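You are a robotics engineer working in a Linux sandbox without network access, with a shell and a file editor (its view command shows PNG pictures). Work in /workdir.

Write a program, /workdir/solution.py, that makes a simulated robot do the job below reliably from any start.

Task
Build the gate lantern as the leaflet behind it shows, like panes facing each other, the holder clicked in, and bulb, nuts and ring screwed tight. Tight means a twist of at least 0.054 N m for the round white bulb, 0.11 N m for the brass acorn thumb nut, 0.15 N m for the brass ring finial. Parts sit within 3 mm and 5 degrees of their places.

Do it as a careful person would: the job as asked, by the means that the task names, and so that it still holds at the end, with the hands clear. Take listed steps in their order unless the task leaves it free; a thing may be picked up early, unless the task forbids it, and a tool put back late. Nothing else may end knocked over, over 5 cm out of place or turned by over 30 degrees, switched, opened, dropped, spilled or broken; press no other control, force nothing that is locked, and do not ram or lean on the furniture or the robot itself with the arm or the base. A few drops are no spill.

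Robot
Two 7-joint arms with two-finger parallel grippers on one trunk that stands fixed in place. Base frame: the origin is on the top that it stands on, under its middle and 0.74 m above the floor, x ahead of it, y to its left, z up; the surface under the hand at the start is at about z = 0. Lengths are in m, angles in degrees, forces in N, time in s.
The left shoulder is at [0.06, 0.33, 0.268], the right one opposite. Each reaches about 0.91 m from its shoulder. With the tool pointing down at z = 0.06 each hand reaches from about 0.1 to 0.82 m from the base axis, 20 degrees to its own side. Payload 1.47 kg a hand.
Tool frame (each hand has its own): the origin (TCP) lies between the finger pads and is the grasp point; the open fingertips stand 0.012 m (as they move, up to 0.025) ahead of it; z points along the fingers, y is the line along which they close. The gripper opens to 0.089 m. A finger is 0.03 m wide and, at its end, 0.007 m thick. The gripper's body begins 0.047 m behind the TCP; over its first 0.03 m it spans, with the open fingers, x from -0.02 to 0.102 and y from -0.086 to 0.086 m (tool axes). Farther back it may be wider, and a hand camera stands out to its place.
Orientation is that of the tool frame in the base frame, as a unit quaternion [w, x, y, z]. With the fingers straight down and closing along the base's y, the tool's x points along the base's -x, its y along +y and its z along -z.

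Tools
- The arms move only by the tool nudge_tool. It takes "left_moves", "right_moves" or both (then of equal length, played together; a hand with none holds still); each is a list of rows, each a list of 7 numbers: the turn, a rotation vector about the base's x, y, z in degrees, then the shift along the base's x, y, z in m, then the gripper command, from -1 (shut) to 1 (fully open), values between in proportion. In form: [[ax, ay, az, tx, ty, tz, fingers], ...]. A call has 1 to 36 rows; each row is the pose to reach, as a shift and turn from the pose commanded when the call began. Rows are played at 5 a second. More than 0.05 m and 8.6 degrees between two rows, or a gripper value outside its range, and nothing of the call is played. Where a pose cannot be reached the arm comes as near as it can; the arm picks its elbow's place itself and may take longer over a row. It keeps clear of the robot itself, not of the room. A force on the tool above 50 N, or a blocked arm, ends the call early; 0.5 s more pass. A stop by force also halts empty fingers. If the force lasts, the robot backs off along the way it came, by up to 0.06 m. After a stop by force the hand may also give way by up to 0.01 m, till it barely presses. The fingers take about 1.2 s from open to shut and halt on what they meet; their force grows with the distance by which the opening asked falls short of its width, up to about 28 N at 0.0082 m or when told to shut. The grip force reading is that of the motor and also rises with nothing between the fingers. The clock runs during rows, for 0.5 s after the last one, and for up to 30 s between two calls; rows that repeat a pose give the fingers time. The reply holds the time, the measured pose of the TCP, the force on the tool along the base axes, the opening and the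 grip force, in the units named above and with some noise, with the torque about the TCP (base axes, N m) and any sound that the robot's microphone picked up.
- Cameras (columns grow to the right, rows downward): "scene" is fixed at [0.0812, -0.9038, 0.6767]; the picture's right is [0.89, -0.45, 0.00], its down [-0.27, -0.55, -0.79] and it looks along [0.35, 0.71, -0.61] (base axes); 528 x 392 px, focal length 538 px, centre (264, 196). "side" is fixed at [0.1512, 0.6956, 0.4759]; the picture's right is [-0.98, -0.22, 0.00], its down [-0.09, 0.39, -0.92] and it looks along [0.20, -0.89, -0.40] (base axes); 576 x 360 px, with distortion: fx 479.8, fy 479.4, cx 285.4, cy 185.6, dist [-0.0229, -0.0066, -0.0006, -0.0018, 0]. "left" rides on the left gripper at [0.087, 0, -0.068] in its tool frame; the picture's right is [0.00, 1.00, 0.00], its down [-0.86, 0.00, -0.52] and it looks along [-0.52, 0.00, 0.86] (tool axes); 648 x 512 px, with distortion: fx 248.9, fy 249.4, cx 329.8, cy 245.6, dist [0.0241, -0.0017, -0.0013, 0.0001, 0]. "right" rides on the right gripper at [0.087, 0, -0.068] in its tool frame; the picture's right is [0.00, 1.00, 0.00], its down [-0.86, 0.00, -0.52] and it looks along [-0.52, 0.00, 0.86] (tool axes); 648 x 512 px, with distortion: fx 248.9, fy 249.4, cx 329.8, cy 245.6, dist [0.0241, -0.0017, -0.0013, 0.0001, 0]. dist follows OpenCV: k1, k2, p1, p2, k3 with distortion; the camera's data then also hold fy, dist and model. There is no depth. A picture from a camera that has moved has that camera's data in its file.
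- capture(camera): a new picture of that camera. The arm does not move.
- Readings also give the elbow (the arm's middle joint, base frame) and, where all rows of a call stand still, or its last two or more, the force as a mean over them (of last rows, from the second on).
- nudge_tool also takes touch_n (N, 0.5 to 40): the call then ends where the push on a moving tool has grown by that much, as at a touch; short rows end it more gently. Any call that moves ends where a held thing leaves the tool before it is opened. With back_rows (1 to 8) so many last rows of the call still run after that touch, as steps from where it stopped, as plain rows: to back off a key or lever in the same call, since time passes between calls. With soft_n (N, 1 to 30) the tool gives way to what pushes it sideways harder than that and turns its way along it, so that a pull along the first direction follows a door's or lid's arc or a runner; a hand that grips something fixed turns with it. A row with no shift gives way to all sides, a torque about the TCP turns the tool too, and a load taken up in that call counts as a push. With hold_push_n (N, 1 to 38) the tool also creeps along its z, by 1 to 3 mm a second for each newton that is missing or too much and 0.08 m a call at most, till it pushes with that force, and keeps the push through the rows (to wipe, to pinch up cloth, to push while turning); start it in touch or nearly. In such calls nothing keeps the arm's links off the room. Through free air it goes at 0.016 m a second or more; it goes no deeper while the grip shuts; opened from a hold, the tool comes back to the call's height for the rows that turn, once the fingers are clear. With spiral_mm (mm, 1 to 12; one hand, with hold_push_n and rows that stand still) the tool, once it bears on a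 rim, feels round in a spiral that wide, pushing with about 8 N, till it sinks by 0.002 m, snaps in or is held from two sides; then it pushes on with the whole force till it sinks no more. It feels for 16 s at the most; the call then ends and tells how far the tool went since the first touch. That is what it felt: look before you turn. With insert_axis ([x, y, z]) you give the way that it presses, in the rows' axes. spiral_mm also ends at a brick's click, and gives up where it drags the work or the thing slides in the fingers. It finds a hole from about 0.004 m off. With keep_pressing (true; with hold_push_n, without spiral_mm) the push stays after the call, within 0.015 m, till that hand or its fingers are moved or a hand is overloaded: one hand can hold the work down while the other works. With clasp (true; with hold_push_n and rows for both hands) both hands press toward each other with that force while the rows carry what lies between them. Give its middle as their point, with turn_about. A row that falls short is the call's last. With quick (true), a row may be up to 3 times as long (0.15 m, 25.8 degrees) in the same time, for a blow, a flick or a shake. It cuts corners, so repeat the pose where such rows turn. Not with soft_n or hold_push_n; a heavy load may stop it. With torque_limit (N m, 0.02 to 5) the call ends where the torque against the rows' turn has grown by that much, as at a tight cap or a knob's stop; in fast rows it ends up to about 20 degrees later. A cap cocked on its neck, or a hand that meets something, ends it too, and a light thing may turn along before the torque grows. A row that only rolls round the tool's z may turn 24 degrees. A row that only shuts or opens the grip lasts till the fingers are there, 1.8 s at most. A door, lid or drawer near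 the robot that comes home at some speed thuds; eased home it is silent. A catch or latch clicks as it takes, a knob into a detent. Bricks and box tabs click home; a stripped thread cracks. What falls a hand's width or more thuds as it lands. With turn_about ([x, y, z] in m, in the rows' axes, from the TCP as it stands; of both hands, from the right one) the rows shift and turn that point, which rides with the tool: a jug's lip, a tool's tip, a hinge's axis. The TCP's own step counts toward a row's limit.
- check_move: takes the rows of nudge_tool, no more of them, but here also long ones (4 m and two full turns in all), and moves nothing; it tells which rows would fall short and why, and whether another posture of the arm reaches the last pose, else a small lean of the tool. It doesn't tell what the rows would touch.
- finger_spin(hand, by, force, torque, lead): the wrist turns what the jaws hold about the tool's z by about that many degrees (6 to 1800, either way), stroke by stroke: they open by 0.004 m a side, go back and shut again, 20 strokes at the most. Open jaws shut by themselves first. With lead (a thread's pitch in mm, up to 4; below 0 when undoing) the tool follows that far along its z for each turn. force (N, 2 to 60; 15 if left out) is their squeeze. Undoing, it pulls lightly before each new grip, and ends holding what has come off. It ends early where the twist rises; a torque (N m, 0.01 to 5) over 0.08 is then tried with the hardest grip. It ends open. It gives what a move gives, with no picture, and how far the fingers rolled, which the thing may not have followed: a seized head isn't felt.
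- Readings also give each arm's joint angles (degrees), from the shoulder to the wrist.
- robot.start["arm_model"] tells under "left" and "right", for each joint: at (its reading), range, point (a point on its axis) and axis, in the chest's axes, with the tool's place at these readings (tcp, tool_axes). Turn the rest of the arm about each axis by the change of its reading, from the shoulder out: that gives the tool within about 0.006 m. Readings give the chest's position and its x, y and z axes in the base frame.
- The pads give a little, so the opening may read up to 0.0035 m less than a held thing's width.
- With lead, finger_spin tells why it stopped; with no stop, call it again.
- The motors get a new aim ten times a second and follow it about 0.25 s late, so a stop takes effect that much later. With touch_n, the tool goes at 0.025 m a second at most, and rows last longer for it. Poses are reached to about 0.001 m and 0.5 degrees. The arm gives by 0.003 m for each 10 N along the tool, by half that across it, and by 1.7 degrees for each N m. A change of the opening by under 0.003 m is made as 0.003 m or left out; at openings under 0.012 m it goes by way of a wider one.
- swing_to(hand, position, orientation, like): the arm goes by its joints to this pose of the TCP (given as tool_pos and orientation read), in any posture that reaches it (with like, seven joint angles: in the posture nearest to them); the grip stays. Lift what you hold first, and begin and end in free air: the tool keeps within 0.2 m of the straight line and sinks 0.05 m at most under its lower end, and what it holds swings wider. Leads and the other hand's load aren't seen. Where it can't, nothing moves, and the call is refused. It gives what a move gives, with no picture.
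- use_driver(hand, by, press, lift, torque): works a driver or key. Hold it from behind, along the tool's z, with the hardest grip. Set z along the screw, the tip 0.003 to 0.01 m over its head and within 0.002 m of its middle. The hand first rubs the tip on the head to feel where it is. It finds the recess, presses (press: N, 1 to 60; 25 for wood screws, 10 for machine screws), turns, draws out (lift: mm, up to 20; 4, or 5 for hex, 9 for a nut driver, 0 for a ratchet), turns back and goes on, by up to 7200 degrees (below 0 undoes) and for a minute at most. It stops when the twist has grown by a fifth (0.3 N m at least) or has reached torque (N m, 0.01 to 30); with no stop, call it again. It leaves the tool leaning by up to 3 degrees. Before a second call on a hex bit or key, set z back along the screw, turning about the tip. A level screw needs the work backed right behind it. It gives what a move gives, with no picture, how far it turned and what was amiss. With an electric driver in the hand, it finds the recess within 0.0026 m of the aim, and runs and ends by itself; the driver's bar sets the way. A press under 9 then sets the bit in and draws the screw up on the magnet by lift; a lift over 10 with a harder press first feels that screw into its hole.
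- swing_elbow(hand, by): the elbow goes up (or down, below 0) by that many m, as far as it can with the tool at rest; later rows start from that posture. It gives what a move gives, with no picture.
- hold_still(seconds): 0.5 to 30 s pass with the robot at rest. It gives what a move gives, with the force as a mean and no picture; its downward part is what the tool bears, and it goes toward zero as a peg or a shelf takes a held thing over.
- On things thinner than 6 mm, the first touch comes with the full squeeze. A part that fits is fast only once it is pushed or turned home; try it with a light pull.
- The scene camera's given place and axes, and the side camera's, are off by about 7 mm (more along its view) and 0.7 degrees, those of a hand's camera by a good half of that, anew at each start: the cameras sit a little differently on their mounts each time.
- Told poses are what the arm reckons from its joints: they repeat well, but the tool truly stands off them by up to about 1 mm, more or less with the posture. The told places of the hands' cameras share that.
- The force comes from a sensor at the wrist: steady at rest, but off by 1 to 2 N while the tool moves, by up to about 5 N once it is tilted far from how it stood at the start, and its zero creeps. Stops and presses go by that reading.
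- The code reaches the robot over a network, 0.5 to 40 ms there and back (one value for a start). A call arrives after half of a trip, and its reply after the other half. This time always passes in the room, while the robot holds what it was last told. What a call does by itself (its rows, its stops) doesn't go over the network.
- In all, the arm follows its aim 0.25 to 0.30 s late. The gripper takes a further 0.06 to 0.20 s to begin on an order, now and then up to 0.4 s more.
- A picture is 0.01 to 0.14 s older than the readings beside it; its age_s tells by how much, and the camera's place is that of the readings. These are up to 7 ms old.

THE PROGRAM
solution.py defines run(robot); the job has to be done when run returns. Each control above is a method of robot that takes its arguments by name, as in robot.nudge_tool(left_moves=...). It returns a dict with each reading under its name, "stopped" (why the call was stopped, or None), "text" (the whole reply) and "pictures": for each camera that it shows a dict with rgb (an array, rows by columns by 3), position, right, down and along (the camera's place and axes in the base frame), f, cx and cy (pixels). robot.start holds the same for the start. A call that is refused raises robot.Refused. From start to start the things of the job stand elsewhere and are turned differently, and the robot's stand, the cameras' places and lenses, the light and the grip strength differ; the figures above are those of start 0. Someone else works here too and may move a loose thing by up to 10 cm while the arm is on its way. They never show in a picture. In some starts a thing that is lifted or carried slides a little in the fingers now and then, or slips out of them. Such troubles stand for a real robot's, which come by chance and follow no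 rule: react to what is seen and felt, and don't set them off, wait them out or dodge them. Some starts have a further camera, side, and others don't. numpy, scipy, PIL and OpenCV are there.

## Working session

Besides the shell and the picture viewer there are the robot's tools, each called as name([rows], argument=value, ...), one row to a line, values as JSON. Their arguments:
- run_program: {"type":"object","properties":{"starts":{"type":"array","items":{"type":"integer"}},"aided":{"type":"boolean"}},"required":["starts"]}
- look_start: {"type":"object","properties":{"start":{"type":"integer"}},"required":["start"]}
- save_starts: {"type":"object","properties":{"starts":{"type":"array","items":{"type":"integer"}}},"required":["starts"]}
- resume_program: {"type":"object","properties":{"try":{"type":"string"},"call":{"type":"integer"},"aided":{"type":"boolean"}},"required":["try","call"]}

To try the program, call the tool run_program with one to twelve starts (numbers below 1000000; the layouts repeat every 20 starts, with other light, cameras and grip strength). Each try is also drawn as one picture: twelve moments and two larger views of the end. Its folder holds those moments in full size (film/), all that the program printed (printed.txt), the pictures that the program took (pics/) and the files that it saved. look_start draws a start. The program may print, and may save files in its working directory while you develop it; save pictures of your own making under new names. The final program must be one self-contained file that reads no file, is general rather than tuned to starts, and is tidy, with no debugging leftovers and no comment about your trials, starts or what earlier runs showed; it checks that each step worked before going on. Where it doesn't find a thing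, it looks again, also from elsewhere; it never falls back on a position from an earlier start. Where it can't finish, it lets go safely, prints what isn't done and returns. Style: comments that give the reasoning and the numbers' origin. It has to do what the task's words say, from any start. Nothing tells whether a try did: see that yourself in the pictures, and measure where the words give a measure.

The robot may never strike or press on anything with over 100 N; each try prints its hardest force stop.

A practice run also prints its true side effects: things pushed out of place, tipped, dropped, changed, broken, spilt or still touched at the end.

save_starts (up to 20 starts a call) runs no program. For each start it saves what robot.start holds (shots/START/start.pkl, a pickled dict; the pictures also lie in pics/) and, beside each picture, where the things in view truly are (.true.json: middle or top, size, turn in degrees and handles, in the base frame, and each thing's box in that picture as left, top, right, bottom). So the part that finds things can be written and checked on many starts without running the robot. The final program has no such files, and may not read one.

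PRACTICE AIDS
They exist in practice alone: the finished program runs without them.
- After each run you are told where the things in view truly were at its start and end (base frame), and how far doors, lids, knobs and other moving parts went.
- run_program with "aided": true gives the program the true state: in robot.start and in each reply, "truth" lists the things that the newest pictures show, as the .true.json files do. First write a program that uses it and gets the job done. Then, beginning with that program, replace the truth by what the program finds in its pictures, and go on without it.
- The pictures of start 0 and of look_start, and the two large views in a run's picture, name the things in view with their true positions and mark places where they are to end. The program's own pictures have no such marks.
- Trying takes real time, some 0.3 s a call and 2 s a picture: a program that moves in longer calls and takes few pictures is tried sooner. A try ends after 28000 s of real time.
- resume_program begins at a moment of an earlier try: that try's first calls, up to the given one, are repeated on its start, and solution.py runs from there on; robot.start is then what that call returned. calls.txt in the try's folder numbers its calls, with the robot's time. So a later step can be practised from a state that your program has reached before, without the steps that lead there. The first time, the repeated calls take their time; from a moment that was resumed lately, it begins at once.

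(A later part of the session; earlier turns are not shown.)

```bash
cd /workdir; python3 - <<'E'
import pickle, cv2, numpy as np
st=pickle.load(open('shots/0/start.pkl','rb'))
im=st['pictures']['scene']['rgb'][:,:,::-1]
cv2.imwrite('v/a.png',cv2.resize(im,None,fx=3,fy=3,interpolation=cv2.INTER_CUBIC))
im=st['pictures']['right']['rgb'][:,:,::-1]
cv2.imwrite('v/b.png',cv2.resize(im[40:450,100:648],None,fx=3,fy=3,interpolation=cv2.INTER_CUBIC))
for s in range(20):
    st=pickle.load(open(f'shots/{s}/start.pkl','rb'))
    print(s,[(k,p['rgb'].shape[:2],p['f'],p['cx'],p['cy'],p.get('dist')) for k,p in st['pictures'].items() if k in('left','right')], st['left_orientation'], st['right_orientation'])
E
```

```text
0 [('right', (512, 648), 248.9, 329.8, 245.6, array([ 0.0241, -0.0017, -0.0013,  0.0001,  0.    ])), ('left', (512, 648), 248.9, 329.8, 245.6, array([ 0.0241, -0.0017, -0.0013,  0.0001,  0.    ]))] [0.0, -0.001, 1.0, 0.0] [0.001, -0.001, 1.0, 0.001]
1 [('right', (512, 648), 248.9, 329.8, 245.6, array([ 0.0241, -0.0017, -0.0013,  0.0001,  0.    ])), ('left', (512, 648), 248.9, 329.8, 245.6, array([ 0.0241, -0.0017, -0.0013,  0.0001,  0.    ]))] [0.0, -0.001, 1.0, 0.001] [0.0, 0.001, 1.0, 0.0]
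2 [('right', (512, 648), 248.9, 329.8, 245.6, array([ 0.0241, -0.0017, -0.0013,  0.0001,  0.    ])), ('left', (512, 648), 248.9, 329.8, 245.6, array([ 0.0241, -0.0017, -0.0013,  0.0001,  0.    ]))] [0.0, 0.0, 1.0, 0.0] [0.001, 0.0, 1.0, 0.0]
3 [('right', (512, 648), 248.9, 329.8, 245.6, array([ 0.0241, -0.0017, -0.0013,  0.0001,  0.    ])), ('left', (512, 648), 248.9, 329.8, 245.6, array([ 0.0241, -0.0017, -0.0013,  0.0001,  0.    ]))] [0.0, -0.001, 1.0, 0.0] [0.0, 0.0, 1.0, 0.0]
4 [('right', (512, 648), 248.9, 329.8, 245.6, array([ 0.0241, -0.0017, -0.0013,  0.0001,  0.    ])), ('left', (512, 648), 248.9, 329.8, 245.6, array([ 0.0241, -0.0017, -0.0013,  0.0001,  0.    ]))] [0.001, -0.001, 1.0, 0.0] [0.0, 0.0, 1.0, 0.0]
5 [('right', (512, 648), 248.9, 329.8, 245.6, array([ 0.0241, -0.0017, -0.0013,  0.0001,  0.    ])), ('left', (512, 648), 248.9, 329.8, 245.6, array([ 0.0241, -0.0017, -0.0013,  0.0001,  0.    ]))] [0.0, 0.0, 1.0, 0.0] [0.0, -0.001, 1.0, 0.0]
6 [('right', (512, 648), 248.9, 329.8, 245.6, array([ 0.0241, -0.0017, -0.0013,  0.0001,  0.    ])), ('left', (512, 648), 248.9, 329.8, 245.6, array([ 0.0241, -0.0017, -0.0013,  0.0001,  0.    ]))] [-0.001, 0.0, 1.0, 0.0] [0.0, 0.0, 1.0, 0.0]
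7 [('right', (512, 648), 248.9, 329.8, 245.6, array([ 0.0241, -0.0017, -0.0013,  0.0001,  0.    ])), ('left', (512, 648), 248.9, 329.8, 245.6, array([ 0.0241, -0.0017, -0.0013,  0.0001,  0.    ]))] [0.0, 0.0, 1.0, 0.0] [0.0, 0.0, 1.0, 0.0]
8 [('right', (512, 648), 248.9, 329.8, 245.6, array([ 0.0241, -0.0017, -0.0013,  0.0001,  0.    ])), ('left', (512, 648), 248.9, 329.8, 245.6, array([ 0.0241, -0.0017, -0.0013,  0.0001,  0.    ]))] [-0.001, 0.001, 1.0, 0.0] [0.001, -0.001, 1.0, -0.002]
9 [('right', (512, 648), 248.9, 329.8, 245.6, array([ 0.0241, -0.0017, -0.0013,  0.0001,  0.    ])), ('left', (512, 648), 248.9, 329.8, 245.6, array([ 0.0241, -0.0017, -0.0013,  0.0001,  0.    ]))] [0.001, -0.001, 1.0, 0.001] [0.0, 0.0, 1.0, 0.001]
10 [('right', (512, 648), 248.9, 329.8, 245.6, array([ 0.0241, -0.0017, -0.0013,  0.0001,  0.    ])), ('left', (512, 648), 248.9, 329.8, 245.6, array([ 0.0241, -0.0017, -0.0013,  0.0001,  0.    ]))] [0.002, 0.001, 1.0, 0.002] [0.0, 0.0, 1.0, 0.0]
11 [('right', (512, 648), 248.9, 329.8, 245.6, array([ 0.0241, -0.0017, -0.0013,  0.0001,  0.    ])), ('left', (512, 648), 248.9, 329.8, 245.6, array([ 0.0241, -0.0017, -0.0013,  0.0001,  0.    ]))] [0.002, 0.0, 1.0, 0.001] [0.0, 0.0, 1.0, 0.0]
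12 [('right', (512, 648), 248.9, 329.8, 245.6, array([ 0.0241, -0.0017, -0.0013,  0.0001,  0.    ])), ('left', (512, 648), 248.9, 329.8, 245.6, array([ 0.0241, -0.0017, -0.0013,  0.0001,  0.    ]))] [0.0, -0.001, 1.0, -0.002] [0.001, -0.001, 1.0, 0.001]
13 [('right', (512, 648), 248.9, 329.8, 245.6, array([ 0.0241, -0.0017, -0.0013,  0.0001,  0.    ])), ('left', (512, 648), 248.9, 329.8, 245.6, array([ 0.0241, -0.0017, -0.0013,  0.0001,  0.    ]))] [0.001, 0.0, 1.0, -0.001] [0.0, -0.002, 1.0, -0.001]
14 [('right', (512, 648), 248.9, 329.8, 245.6, array([ 0.0241, -0.0017, -0.0013,  0.0001,  0.    ])), ('left', (512, 648), 248.9, 329.8, 245.6, array([ 0.0241, -0.0017, -0.0013,  0.0001,  0.    ]))] [0.001, 0.0, 1.0, 0.0] [0.0, 0.0, 1.0, 0.0]
15 [('right', (512, 648), 248.9, 329.8, 245.6, array([ 0.0241, -0.0017, -0.0013,  0.0001,  0.    ])), ('left', (512, 648), 248.9, 329.8, 245.6, array([ 0.0241, -0.0017, -0.0013,  0.0001,  0.    ]))] [0.0, 0.0, 1.0, 0.0] [0.0, 0.0, 1.0, 0.0]
16 [('right', (512, 648), 248.9, 329.8, 245.6, array([ 0.0241, -0.0017, -0.0013,  0.0001,  0.    ])), ('left', (512, 648), 248.9, 329.8, 245.6, array([ 0.0241, -0.0017, -0.0013,  0.0001,  0.    ]))] [0.0, 0.0, 1.0, 0.0] [0.0, -0.001, 1.0, 0.0]
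17 [('right', (512, 648), 248.9, 329.8, 245.6, array([ 0.0241, -0.0017, -0.0013,  0.0001,  0.    ])), ('left', (512, 648), 248.9, 329.8, 245.6, array([ 0.0241, -0.0017, -0.0013,  0.0001,  0.    ]))] [0.001, 0.0, 1.0, 0.0] [-0.001, -0.001, 1.0, -0.001]
18 [('right', (512, 648), 248.9, 329.8, 245.6, array([ 0.0241, -0.0017, -0.0013,  0.0001,  0.    ])), ('left', (512, 648), 248.9, 329.8, 245.6, array([ 0.0241, -0.0017, -0.0013,  0.0001,  0.    ]))] [0.0, -0.001, 1.0, -0.001] [0.0, 0.0, 1.0, 0.0]
19 [('right', (512, 648), 248.9, 329.8, 245.6, array([ 0.0241, -0.0017, -0.0013,  0.0001,  0.    ])), ('left', (512, 648), 248.9, 329.8, 245.6, array([ 0.0241, -0.0017, -0.0013,  0.0001,  0.    ]))] [-0.001, -0.001, 1.0, -0.001] [0.0, 0.0, 1.0, 0.0]
```

View /workdir/v/a.png

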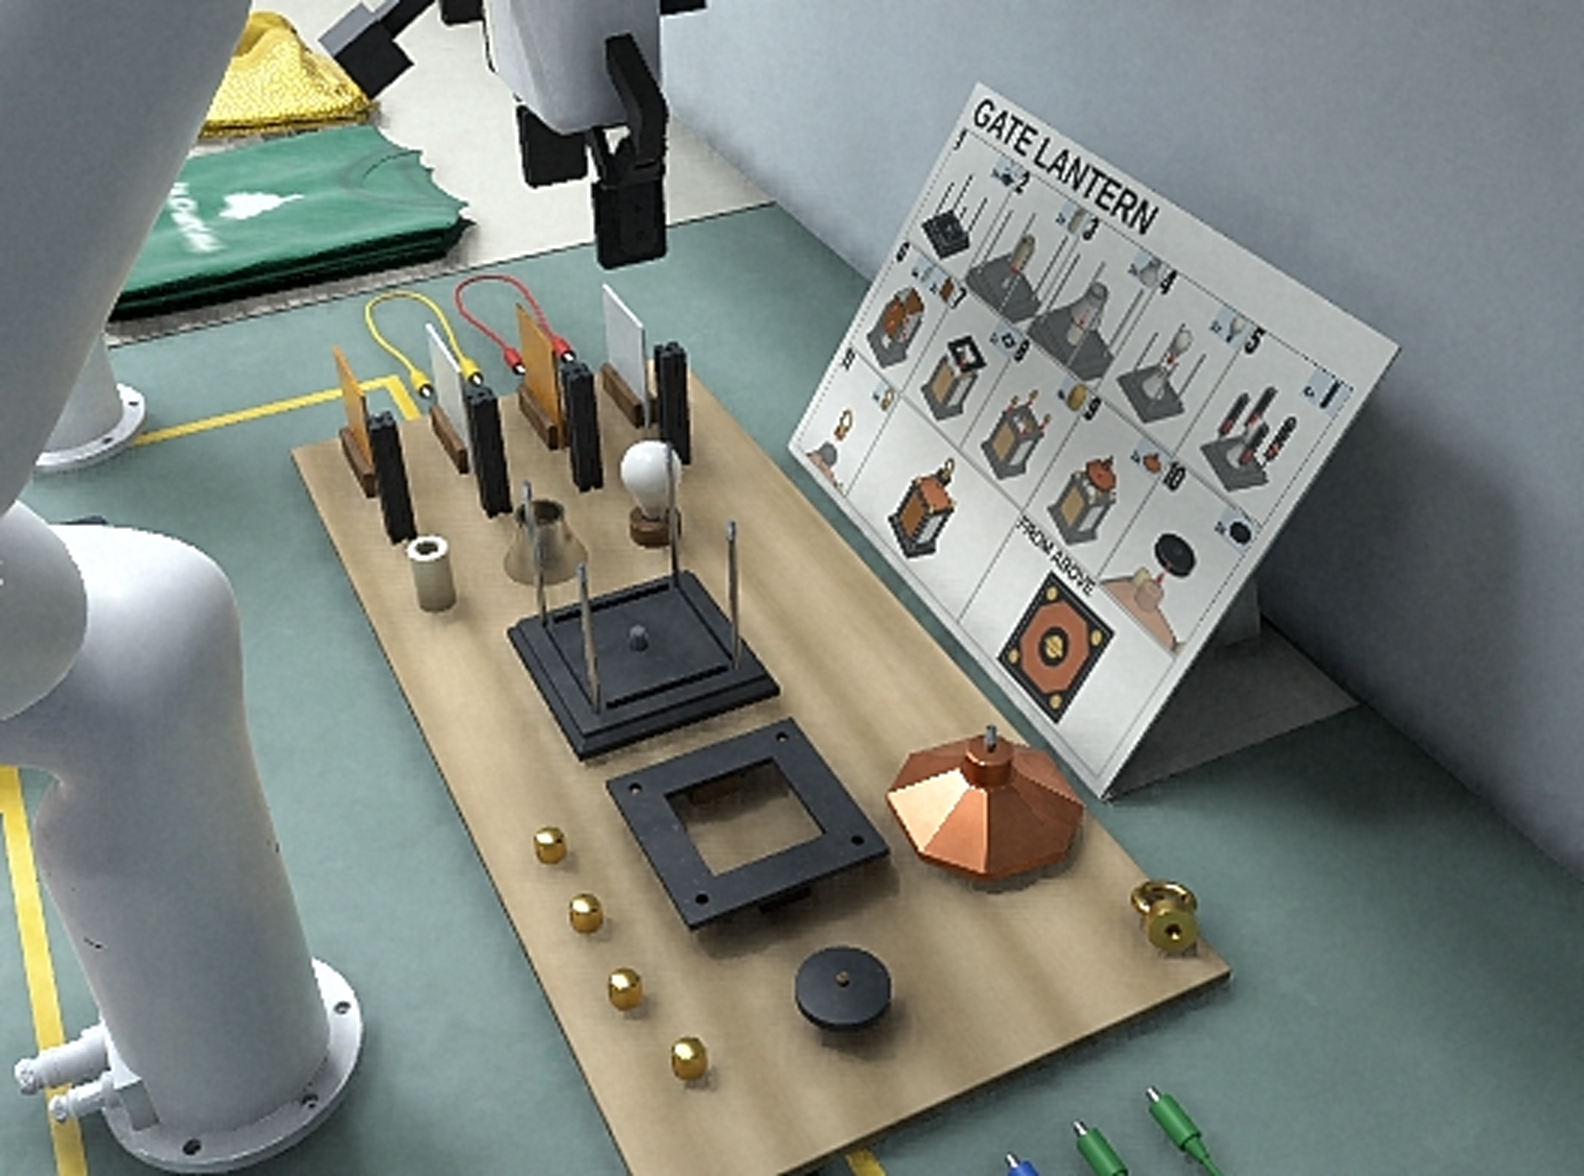

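View /workdir/v/b.png

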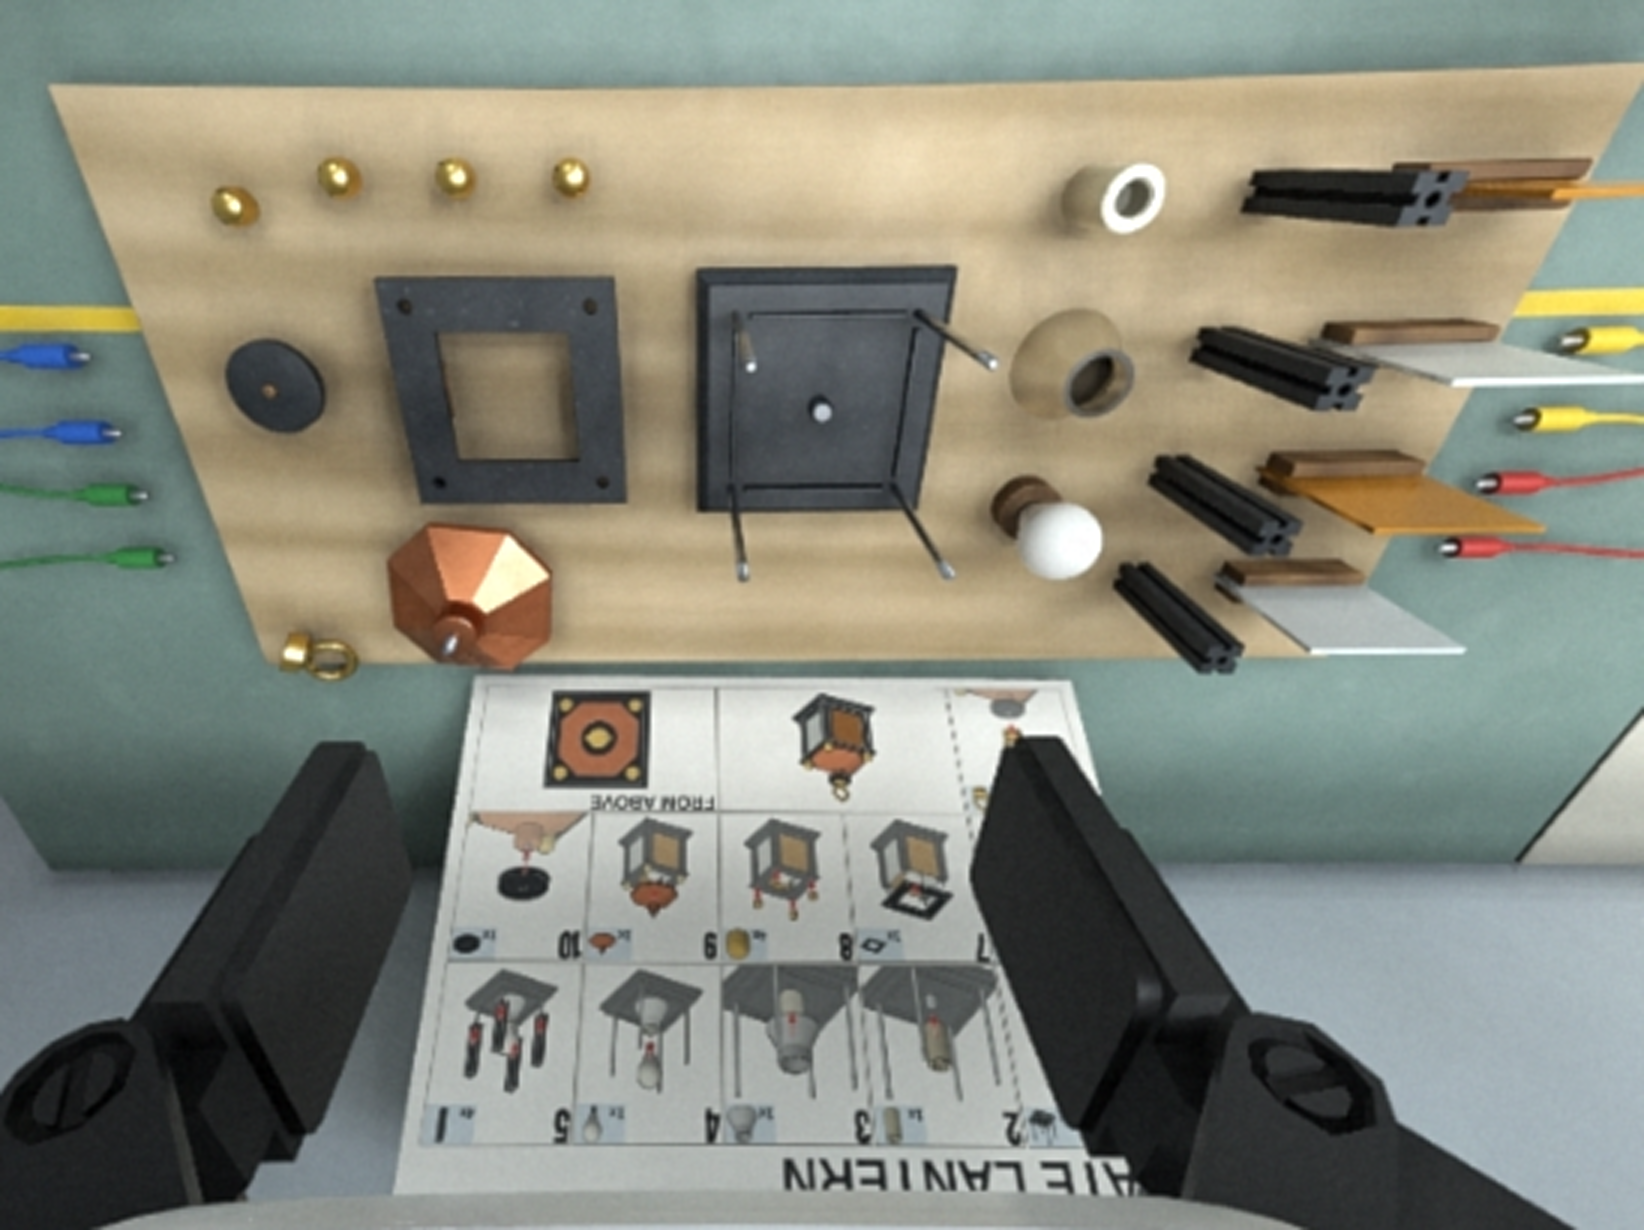

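```bash
cd /workdir; mkdir -p dev; cat > dev/base.py <<'E'
import numpy as np, cv2, pickle, time
from scipy.spatial.transform import Rotation as Rot
DOWN=np.array([[-1.,0,0],[0,1,0],[0,0,-1]])
def rz(a): return Rot.from_euler('z',a,degrees=True).as_matrix()
def ry(a): return Rot.from_euler('y',a,degrees=True).as_matrix()
def rx(a): return Rot.from_euler('x',a,degrees=True).as_matrix()
class Arm:
    def __init__(s,robot,hand):
        s.r=robot; s.h=hand; s.g=1.0; s.read(robot.start)
    def read(s,rep):
        s.rep=rep
        s.p=np.array(rep[s.h+'_tool_pos']); q=rep[s.h+'_orientation']
        s.R=Rot.from_quat([q[1],q[2],q[3],q[0]]).as_matrix()
    def go(s,p=None,R=None,g=None,step=0.045,**kw):
        p=s.p if p is None else np.array(p,float); R=s.R if R is None else R
        if g is not None: s.g=g
        d=p-s.p; rv=Rot.from_matrix(R@s.R.T).as_rotvec(degrees=True)
        n=int(max(1,np.ceil(np.linalg.norm(d)/step),np.ceil(np.linalg.norm(rv)/8)))
        rows=[[*(rv*k/n),*(d*k/n),s.g] for k in range(1,n+1)]
        rep=s.r.nudge_tool(**{s.h+'_moves':[[float(x) for x in r] for r in rows]},**kw)
        s.read(rep); return rep
E
cat dev/base.py > solution.py; cat >> solution.py <<'E'
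def run(robot):
    R=Arm(robot,'right'); L=Arm(robot,'left')
    shots=[]
    t=time.time()
    rep=L.go([0.35,0.3,0.33])
    print(time.time()-t,rep['text'],list(rep['pictures']),list(rep))
    def snap(a):
        t=time.time()
        c=robot.capture(camera=a.h); shots.append((c['pictures'][a.h],a.p,a.R))
        print('snap',time.time()-t,c['time'],a.p,list(c['pictures']))
    T=ry(-30)@DOWN
    for y in (-0.29,-0.13):
        for z in (0.30,0.22,0.16):
            x=0.547+z*0.56-0.075
            R.go([x,y,z],T); snap(R)
    R.go([0.4,-0.2,0.25],DOWN)
    for p in ([0.40,-0.16,0.16],[0.38,-0.32,0.10],[0.5,-0.40,0.12],[0.5,-0.48,0.08],[0.33,-0.45,0.07],[0.27,-0.33,0.06],[0.3,-0.2,0.2],[0.3,-0.03,0.14],[0.40,-0.03,0.14],[0.34,0.055,0.14],[0.34,0.145,0.14]):
        R.go(p,DOWN); snap(R)
    pickle.dump(shots,open('explore.pkl','wb'))
E
```

```text
(no output)
```

run_program(starts=[0])

```text
start 0: the program crashed; ended at 4 s after 3 calls; force stops 0; side effects: none; picture: runs/002_start0/film.png
truly, at the start (base frame, m): silver cone reflector middle [0.335, -0.02, 0.032], turned -90.0 degrees; grooved corner post middle [0.255, 0.055, 0.06], turned -90.0 degrees; amber pane middle [0.255, 0.145, 0.056], turned -90.0 degrees; grooved corner post middle [0.325, 0.055, 0.06], turned -90.0 degrees; opal pane middle [0.325, 0.145, 0.056], turned -90.0 degrees; grooved corner post middle [0.395, 0.055, 0.06], turned -90.0 degrees; amber pane middle [0.395, 0.145, 0.056], turned -90.0 degrees; grooved corner post middle [0.465, 0.055, 0.06], turned -90.0 degrees; opal pane middle [0.465, 0.145, 0.056], turned -90.0 degrees; square top frame middle [0.345, -0.32, 0.031], turned -90.0 degrees; copper lantern roof middle [0.474, -0.364, 0.047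], turned -96.0 degrees; black rain disc middle [0.34, -0.445, 0.027], turned -90.0 degrees; ivory lamp holder middle [0.255, -0.03, 0.035], turned -90.0 degrees; round white bulb middle [0.415, -0.025, 0.049], turned -90.0 degrees; brass acorn thumb nut middle [0.245, -0.28, 0.021], turned -90.0 degrees; brass acorn thumb nut middle [0.245, -0.335, 0.021], turned -90.0 degrees
truly, at the end (base frame, m): silver cone reflector middle [0.335, -0.02, 0.032], turned -90.0 degrees; grooved corner post middle [0.255, 0.055, 0.06], turned -90.0 degrees; amber pane middle [0.255, 0.145, 0.056], turned -90.0 degrees; grooved corner post middle [0.325, 0.055, 0.06], turned -90.0 degrees; opal pane middle [0.325, 0.145, 0.056], turned -90.0 degrees; grooved corner post middle [0.395, 0.055, 0.06], turned -90.0 degrees; amber pane middle [0.395, 0.145, 0.056], turned -90.0 degrees; grooved corner post middle [0.465, 0.055, 0.06], turned -90.0 degrees; opal pane middle [0.465, 0.145, 0.056], turned -90.0 degrees; square top frame middle [0.345, -0.32, 0.031], turned -90.0 degrees; copper lantern roof middle [0.474, -0.364, 0.047], turned -96.0 degrees; black rain disc middle [0.34, -0.445, 0.027], turned -90.0 degrees; ivory lamp holder middle [0.255, -0.03, 0.035], turned -90.0 degrees; round white bulb middle [0.415, -0.025, 0.049], turned -90.0 degrees; brass acorn thumb nut middle [0.245, -0.28, 0.021], turned -90.0 degrees; brass acorn thumb nut middle [0.245, -0.335, 0.021], turned -90.0 degrees
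1.3139984607696533 time: 2.3
left_tool_pos: [0.3505, 0.2991, 0.3301]
left_orientation: [0.0, -0.001, 1.0, 0.0]
left_wrist_force: [0.2, 0.3, -0.2]
left_moment: [-0.04, 0.02, 0.0]
left_opening: 0.0888
left_grasp_force: 0.1
left_joint angles: [48.9, -43.8, -28.5, 131.5, -19.3, 88.7, -151.9]
left_elbow: [-0.0319, 0.4741, 0.5122]
right_tool_pos: [0.3202, -0.2242, 0.3638]
right_orientation: [0.001, -0.001, 1.0, 0.001]
right_wrist_force: [0.0, 0.0, -0.1]
right_moment: [0.0, 0.0, 0.0]
right_opening: 0.0888
right_grasp_force: 0.0
right_joint angles: [59.4, -42.7, -23.0, 126.9, -15.4, 93.2, -139.0]
right_elbow: [-0.0051, -0.4811, 0.5161]
left joints allow a turn about the tool's z of: [90.0, -360.0]
chest position: [0.0001, -0.0001, 0.268]
chest axes: [[1.0, 0.0, 0.0], [0.0, 1.0, 0.0], [0.0, 0.0, 1.0]] [] ['stopped', 'text', 'time', 'left_tool_pos', 'left_orientation', 'left_wrist_force', 'left_moment', 'left_opening', 'left_grasp_force', 'left_joint angles', 'left_elbow', 'right_tool_pos', 'right_orientation', 'right_wrist_force', 'right_moment', 'right_opening', 'right_grasp_force', 'right_joint angles', 'right_elbow', "left joints allow a turn about the tool's z of", 'chest position', 'chest axes', 'pictures']
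Traceback (most recent call last):
  File "solution.py", line 36, in run
    R.go([x,y,z],T); snap(R)
                     ~~~~^^^
  File "solution.py", line 31, in snap
    print('snap',time.time()-t,c['time'],a.p,list(c['pictures']))
                               ~^^^^^^^^
KeyError: 'time'
```

```bash
cd /workdir; sed -i "s/c\['time'\],a.p,list(c\['pictures'\])/a.p,list(c),c['text'][:200]/" solution.py; ls runs/002_start0 runs/002_start0/*; cat runs/002_start0/calls.txt
```

```text
runs/002_start0/calls.txt
runs/002_start0/film.png
runs/002_start0/printed.txt
runs/002_start0/solution.py

runs/002_start0:
calls.txt
film
film.png
pics
printed.txt
solution.py

runs/002_start0/film:
00_0s.png
01_0s.png
02_0s.png
03_0s.png
04_0s.png
05_0s.png
06_4s.png
07_4s.png
08_4s.png
09_4s.png
10_4s.png
11_4s.png

runs/002_start0/pics:
000_left.json
000_left.png
000_right.json
000_right.png
000_scene.json
000_scene.png
000_side.json
000_side.png
003_right.json
003_right.png
1 2.3 s nudge_tool
2 4.4 s nudge_tool
3 4.4 s capture
```

run_program(starts=[0])

```text
start 0: the program ran to its end; ended at 26 s after 36 calls; force stops 0; side effects: none; picture: runs/003_start0/film.png
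truly, at the start (base frame, m): silver cone reflector middle [0.335, -0.02, 0.032], turned -90.0 degrees; grooved corner post middle [0.255, 0.055, 0.06], turned -90.0 degrees; amber pane middle [0.255, 0.145, 0.056], turned -90.0 degrees; grooved corner post middle [0.325, 0.055, 0.06], turned -90.0 degrees; opal pane middle [0.325, 0.145, 0.056], turned -90.0 degrees; grooved corner post middle [0.395, 0.055, 0.06], turned -90.0 degrees; amber pane middle [0.395, 0.145, 0.056], turned -90.0 degrees; grooved corner post middle [0.465, 0.055, 0.06], turned -90.0 degrees; opal pane middle [0.465, 0.145, 0.056], turned -90.0 degrees; square top frame middle [0.345, -0.32, 0.031], turned -90.0 degrees; copper lantern roof middle [0.474, -0.364, 0.047], turned -96.0 degrees; black rain disc middle [0.34, -0.445, 0.027], turned -90.0 degrees; ivory lamp holder middle [0.255, -0.03, 0.035], turned -90.0 degrees; round white bulb middle [0.415, -0.025, 0.049], turned -90.0 degrees; brass acorn thumb nut middle [0.245, -0.28, 0.021], turned -90.0 degrees; brass acorn thumb nut middle [0.245, -0.335, 0.021], turned -90.0 degrees
truly, at the end (base frame, m): silver cone reflector middle [0.335, -0.02, 0.032], turned -90.0 degrees; grooved corner post middle [0.255, 0.055, 0.06], turned -90.0 degrees; amber pane middle [0.255, 0.145, 0.056], turned -90.0 degrees; grooved corner post middle [0.325, 0.055, 0.06], turned -90.0 degrees; opal pane middle [0.325, 0.145, 0.056], turned -90.0 degrees; grooved corner post middle [0.395, 0.055, 0.06], turned -90.0 degrees; amber pane middle [0.395, 0.145, 0.056], turned -90.0 degrees; grooved corner post middle [0.465, 0.055, 0.06], turned -90.0 degrees; opal pane middle [0.465, 0.145, 0.056], turned -90.0 degrees; square top frame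 middle [0.342, -0.349, 0.025], turned -125.0 degrees; copper lantern roof middle [0.527, -0.417, 0.047], turned -80.0 degrees; black rain disc middle [0.34, -0.445, 0.027], turned -90.0 degrees; ivory lamp holder middle [0.255, -0.03, 0.035], turned -90.0 degrees; round white bulb middle [0.415, -0.025, 0.049], turned -90.0 degrees; brass acorn thumb nut middle [0.245, -0.28, 0.021], turned -90.0 degrees; brass acorn thumb nut middle [0.245, -0.335, 0.021], turned -90.0 degrees
38]
right_orientation: [0.001, -0.001, 1.0, 0.001]
right_wrist_force: [0.0, 0.0, -0.1]
right_moment: [0.0, 0.0, 0.0]
right_opening: 0.0888
right_grasp_force: 0.0
right_joint angles: [59.4, -42.7, -23.0, 126.9, -15.4, 93.2, -139.0]
right_elbow: [-0.0051, -0.4811, 0.5161]
left joints allow a turn about the tool's z of: [90.0, -360.0]
chest position: [0.0001, -0.0001, 0.268]
chest axes: [[1.0, 0.0, 0.0], [0.0, 1.0, 0.0], [0.0, 0.0, 1.0]] [] ['stopped', 'text', 'time', 'left_tool_pos', 'left_orientation', 'left_wrist_force', 'left_moment', 'left_opening', 'left_grasp_force', 'left_joint angles', 'left_elbow', 'right_tool_pos', 'right_orientation', 'right_wrist_force', 'right_moment', 'right_opening', 'right_grasp_force', 'right_joint angles', 'right_elbow', "left joints allow a turn about the tool's z of", 'chest position', 'chest axes', 'pictures']
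snap 0.7493259906768799 [ 0.6397 -0.2905  0.2999] ['stopped', 'text', 'taken', 'pictures'] taken
snap 0.8182668685913086 [ 0.5948 -0.2895  0.2201] ['stopped', 'text', 'taken', 'pictures'] taken
snap 0.6756901741027832 [ 0.5626 -0.2899  0.1601] ['stopped', 'text', 'taken', 'pictures'] taken
snap 0.7200965881347656 [ 0.6396 -0.1305  0.3001] ['stopped', 'text', 'taken', 'pictures'] taken
snap 0.6570346355438232 [ 0.5949 -0.1294  0.2203] ['stopped', 'text', 'taken', 'pictures'] taken
snap 0.6804780960083008 [ 0.5611 -0.1309  0.159 ] ['stopped', 'text', 'taken', 'pictures'] taken
snap 0.7753334045410156 [ 0.3999 -0.1604  0.1606] ['stopped', 'text', 'taken', 'pictures'] taken
snap 0.7527387142181396 [ 0.3822 -0.3156  0.1025] ['stopped', 'text', 'taken', 'pictures'] taken
snap 0.8372519016265869 [ 0.4975 -0.4045  0.1163] ['stopped', 'text', 'taken', 'pictures'] taken
snap 0.733867883682251 [ 0.4998 -0.4798  0.0805] ['stopped', 'text', 'taken', 'pictures'] taken
snap 0.9290454387664795 [ 0.3302 -0.4493  0.0698] ['stopped', 'text', 'taken', 'pictures'] taken
snap 0.7609190940856934 [ 0.2694 -0.3305  0.0604] ['stopped', 'text', 'taken', 'pictures'] taken
snap 0.7824509143829346 [ 0.3001 -0.1998  0.1997] ['stopped', 'text', 'taken', 'pictures'] taken
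snap 0.9418232440948486 [ 0.3005 -0.0303  0.1398] ['stopped', 'text', 'taken', 'pictures'] taken
snap 0.9306685924530029 [ 0.4006 -0.0299  0.1403] ['stopped', 'text', 'taken', 'pictures'] taken
snap 0.8047704696655273 [0.3391 0.0548 0.1397] ['stopped', 'text', 'taken', 'pictures'] taken
snap 0.7260568141937256 [0.3408 0.1457 0.1398] ['stopped', 'text', 'taken', 'pictures'] taken
```

```bash
cd /workdir; ls runs/003_start0 runs/003_start0/pics | head -70 | tr '\n' ' '; python3 - <<'E'
import pickle, cv2, numpy as np
S=pickle.load(open('runs/003_start0/explore.pkl','rb'))
def up(i,fx=2): 
    im=S[i][0]['rgb'][::-1,::-1,::-1]; return cv2.resize(im,None,fx=fx,fy=fx,interpolation=cv2.INTER_CUBIC)
cv2.imwrite('v/a.png',np.vstack([np.hstack([up(3+i,1.5),up(i,1.5)])[150:] for i in range(3)]))
E
```

```text
runs/003_start0: calls.txt explore.pkl film film.png pics printed.txt solution.py  runs/003_start0/pics: 000_left.json 000_left.png 000_right.json 000_right.png 000_scene.json 000_scene.png 000_side.json 000_side.png 003_right.json 003_right.png 006_right.json 006_right.png 008_right.json 008_right.png 010_right.json 010_right.png 012_right.json 012_right.png 014_right.json 014_right.png 018_right.json 018_right.png 020_right.json 020_right.png 022_right.json 022_right.png 024_right.json 024_right.png 027_right.json 027_right.png 029_right.json 029_right.png 031_right.json 031_right.png 033_right.json 033_right.png 036_right.json 036_right.png 038_right.json 038_right.png 040_right.json 040_right.png 
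```

View /workdir/v/a.png

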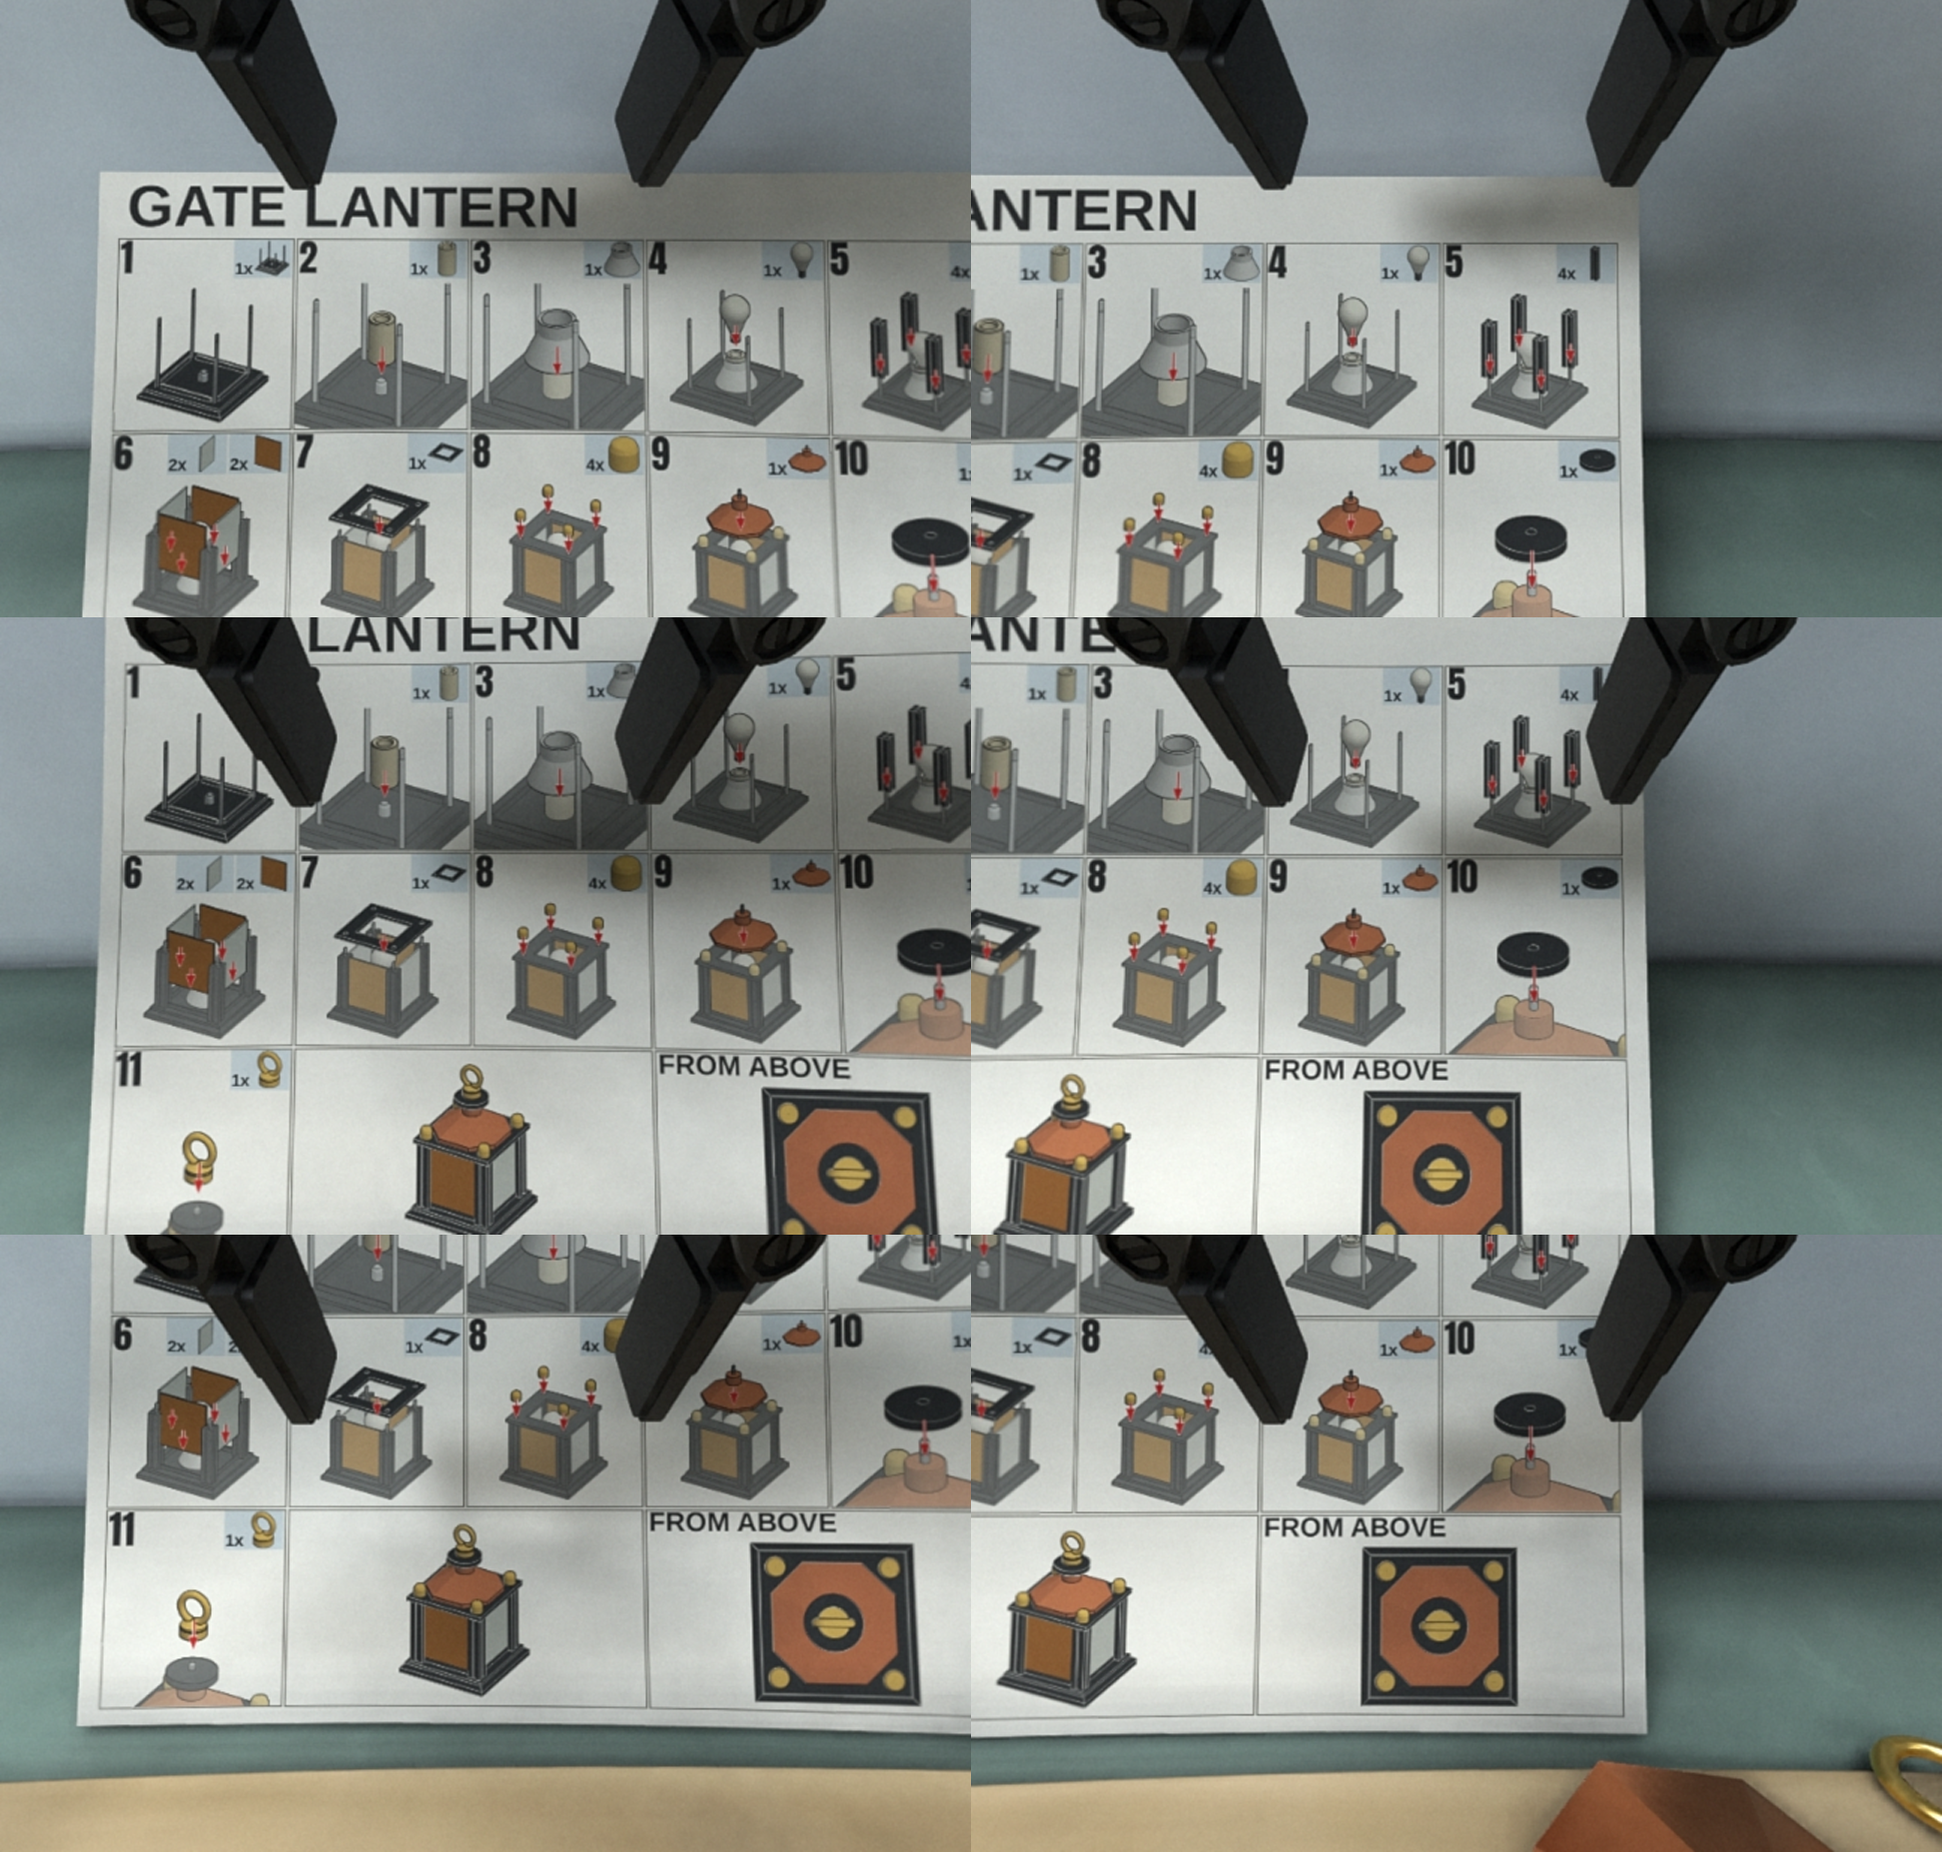

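```bash
cd /workdir; python3 - <<'E'
import pickle, cv2, numpy as np
S=pickle.load(open('runs/003_start0/explore.pkl','rb'))
def up(i,fx=2): 
    im=S[i][0]['rgb'][:380,:,::-1]; return cv2.resize(im,None,fx=fx,fy=fx,interpolation=cv2.INTER_CUBIC)
idx=[6,7,9,10,11,13,14,16]
cv2.imwrite('v/a.png',np.vstack([np.hstack([up(idx[2*i],1.4),up(idx[2*i+1],1.4)]) for i in range(4)]))
E
```

```text
(no output)
```

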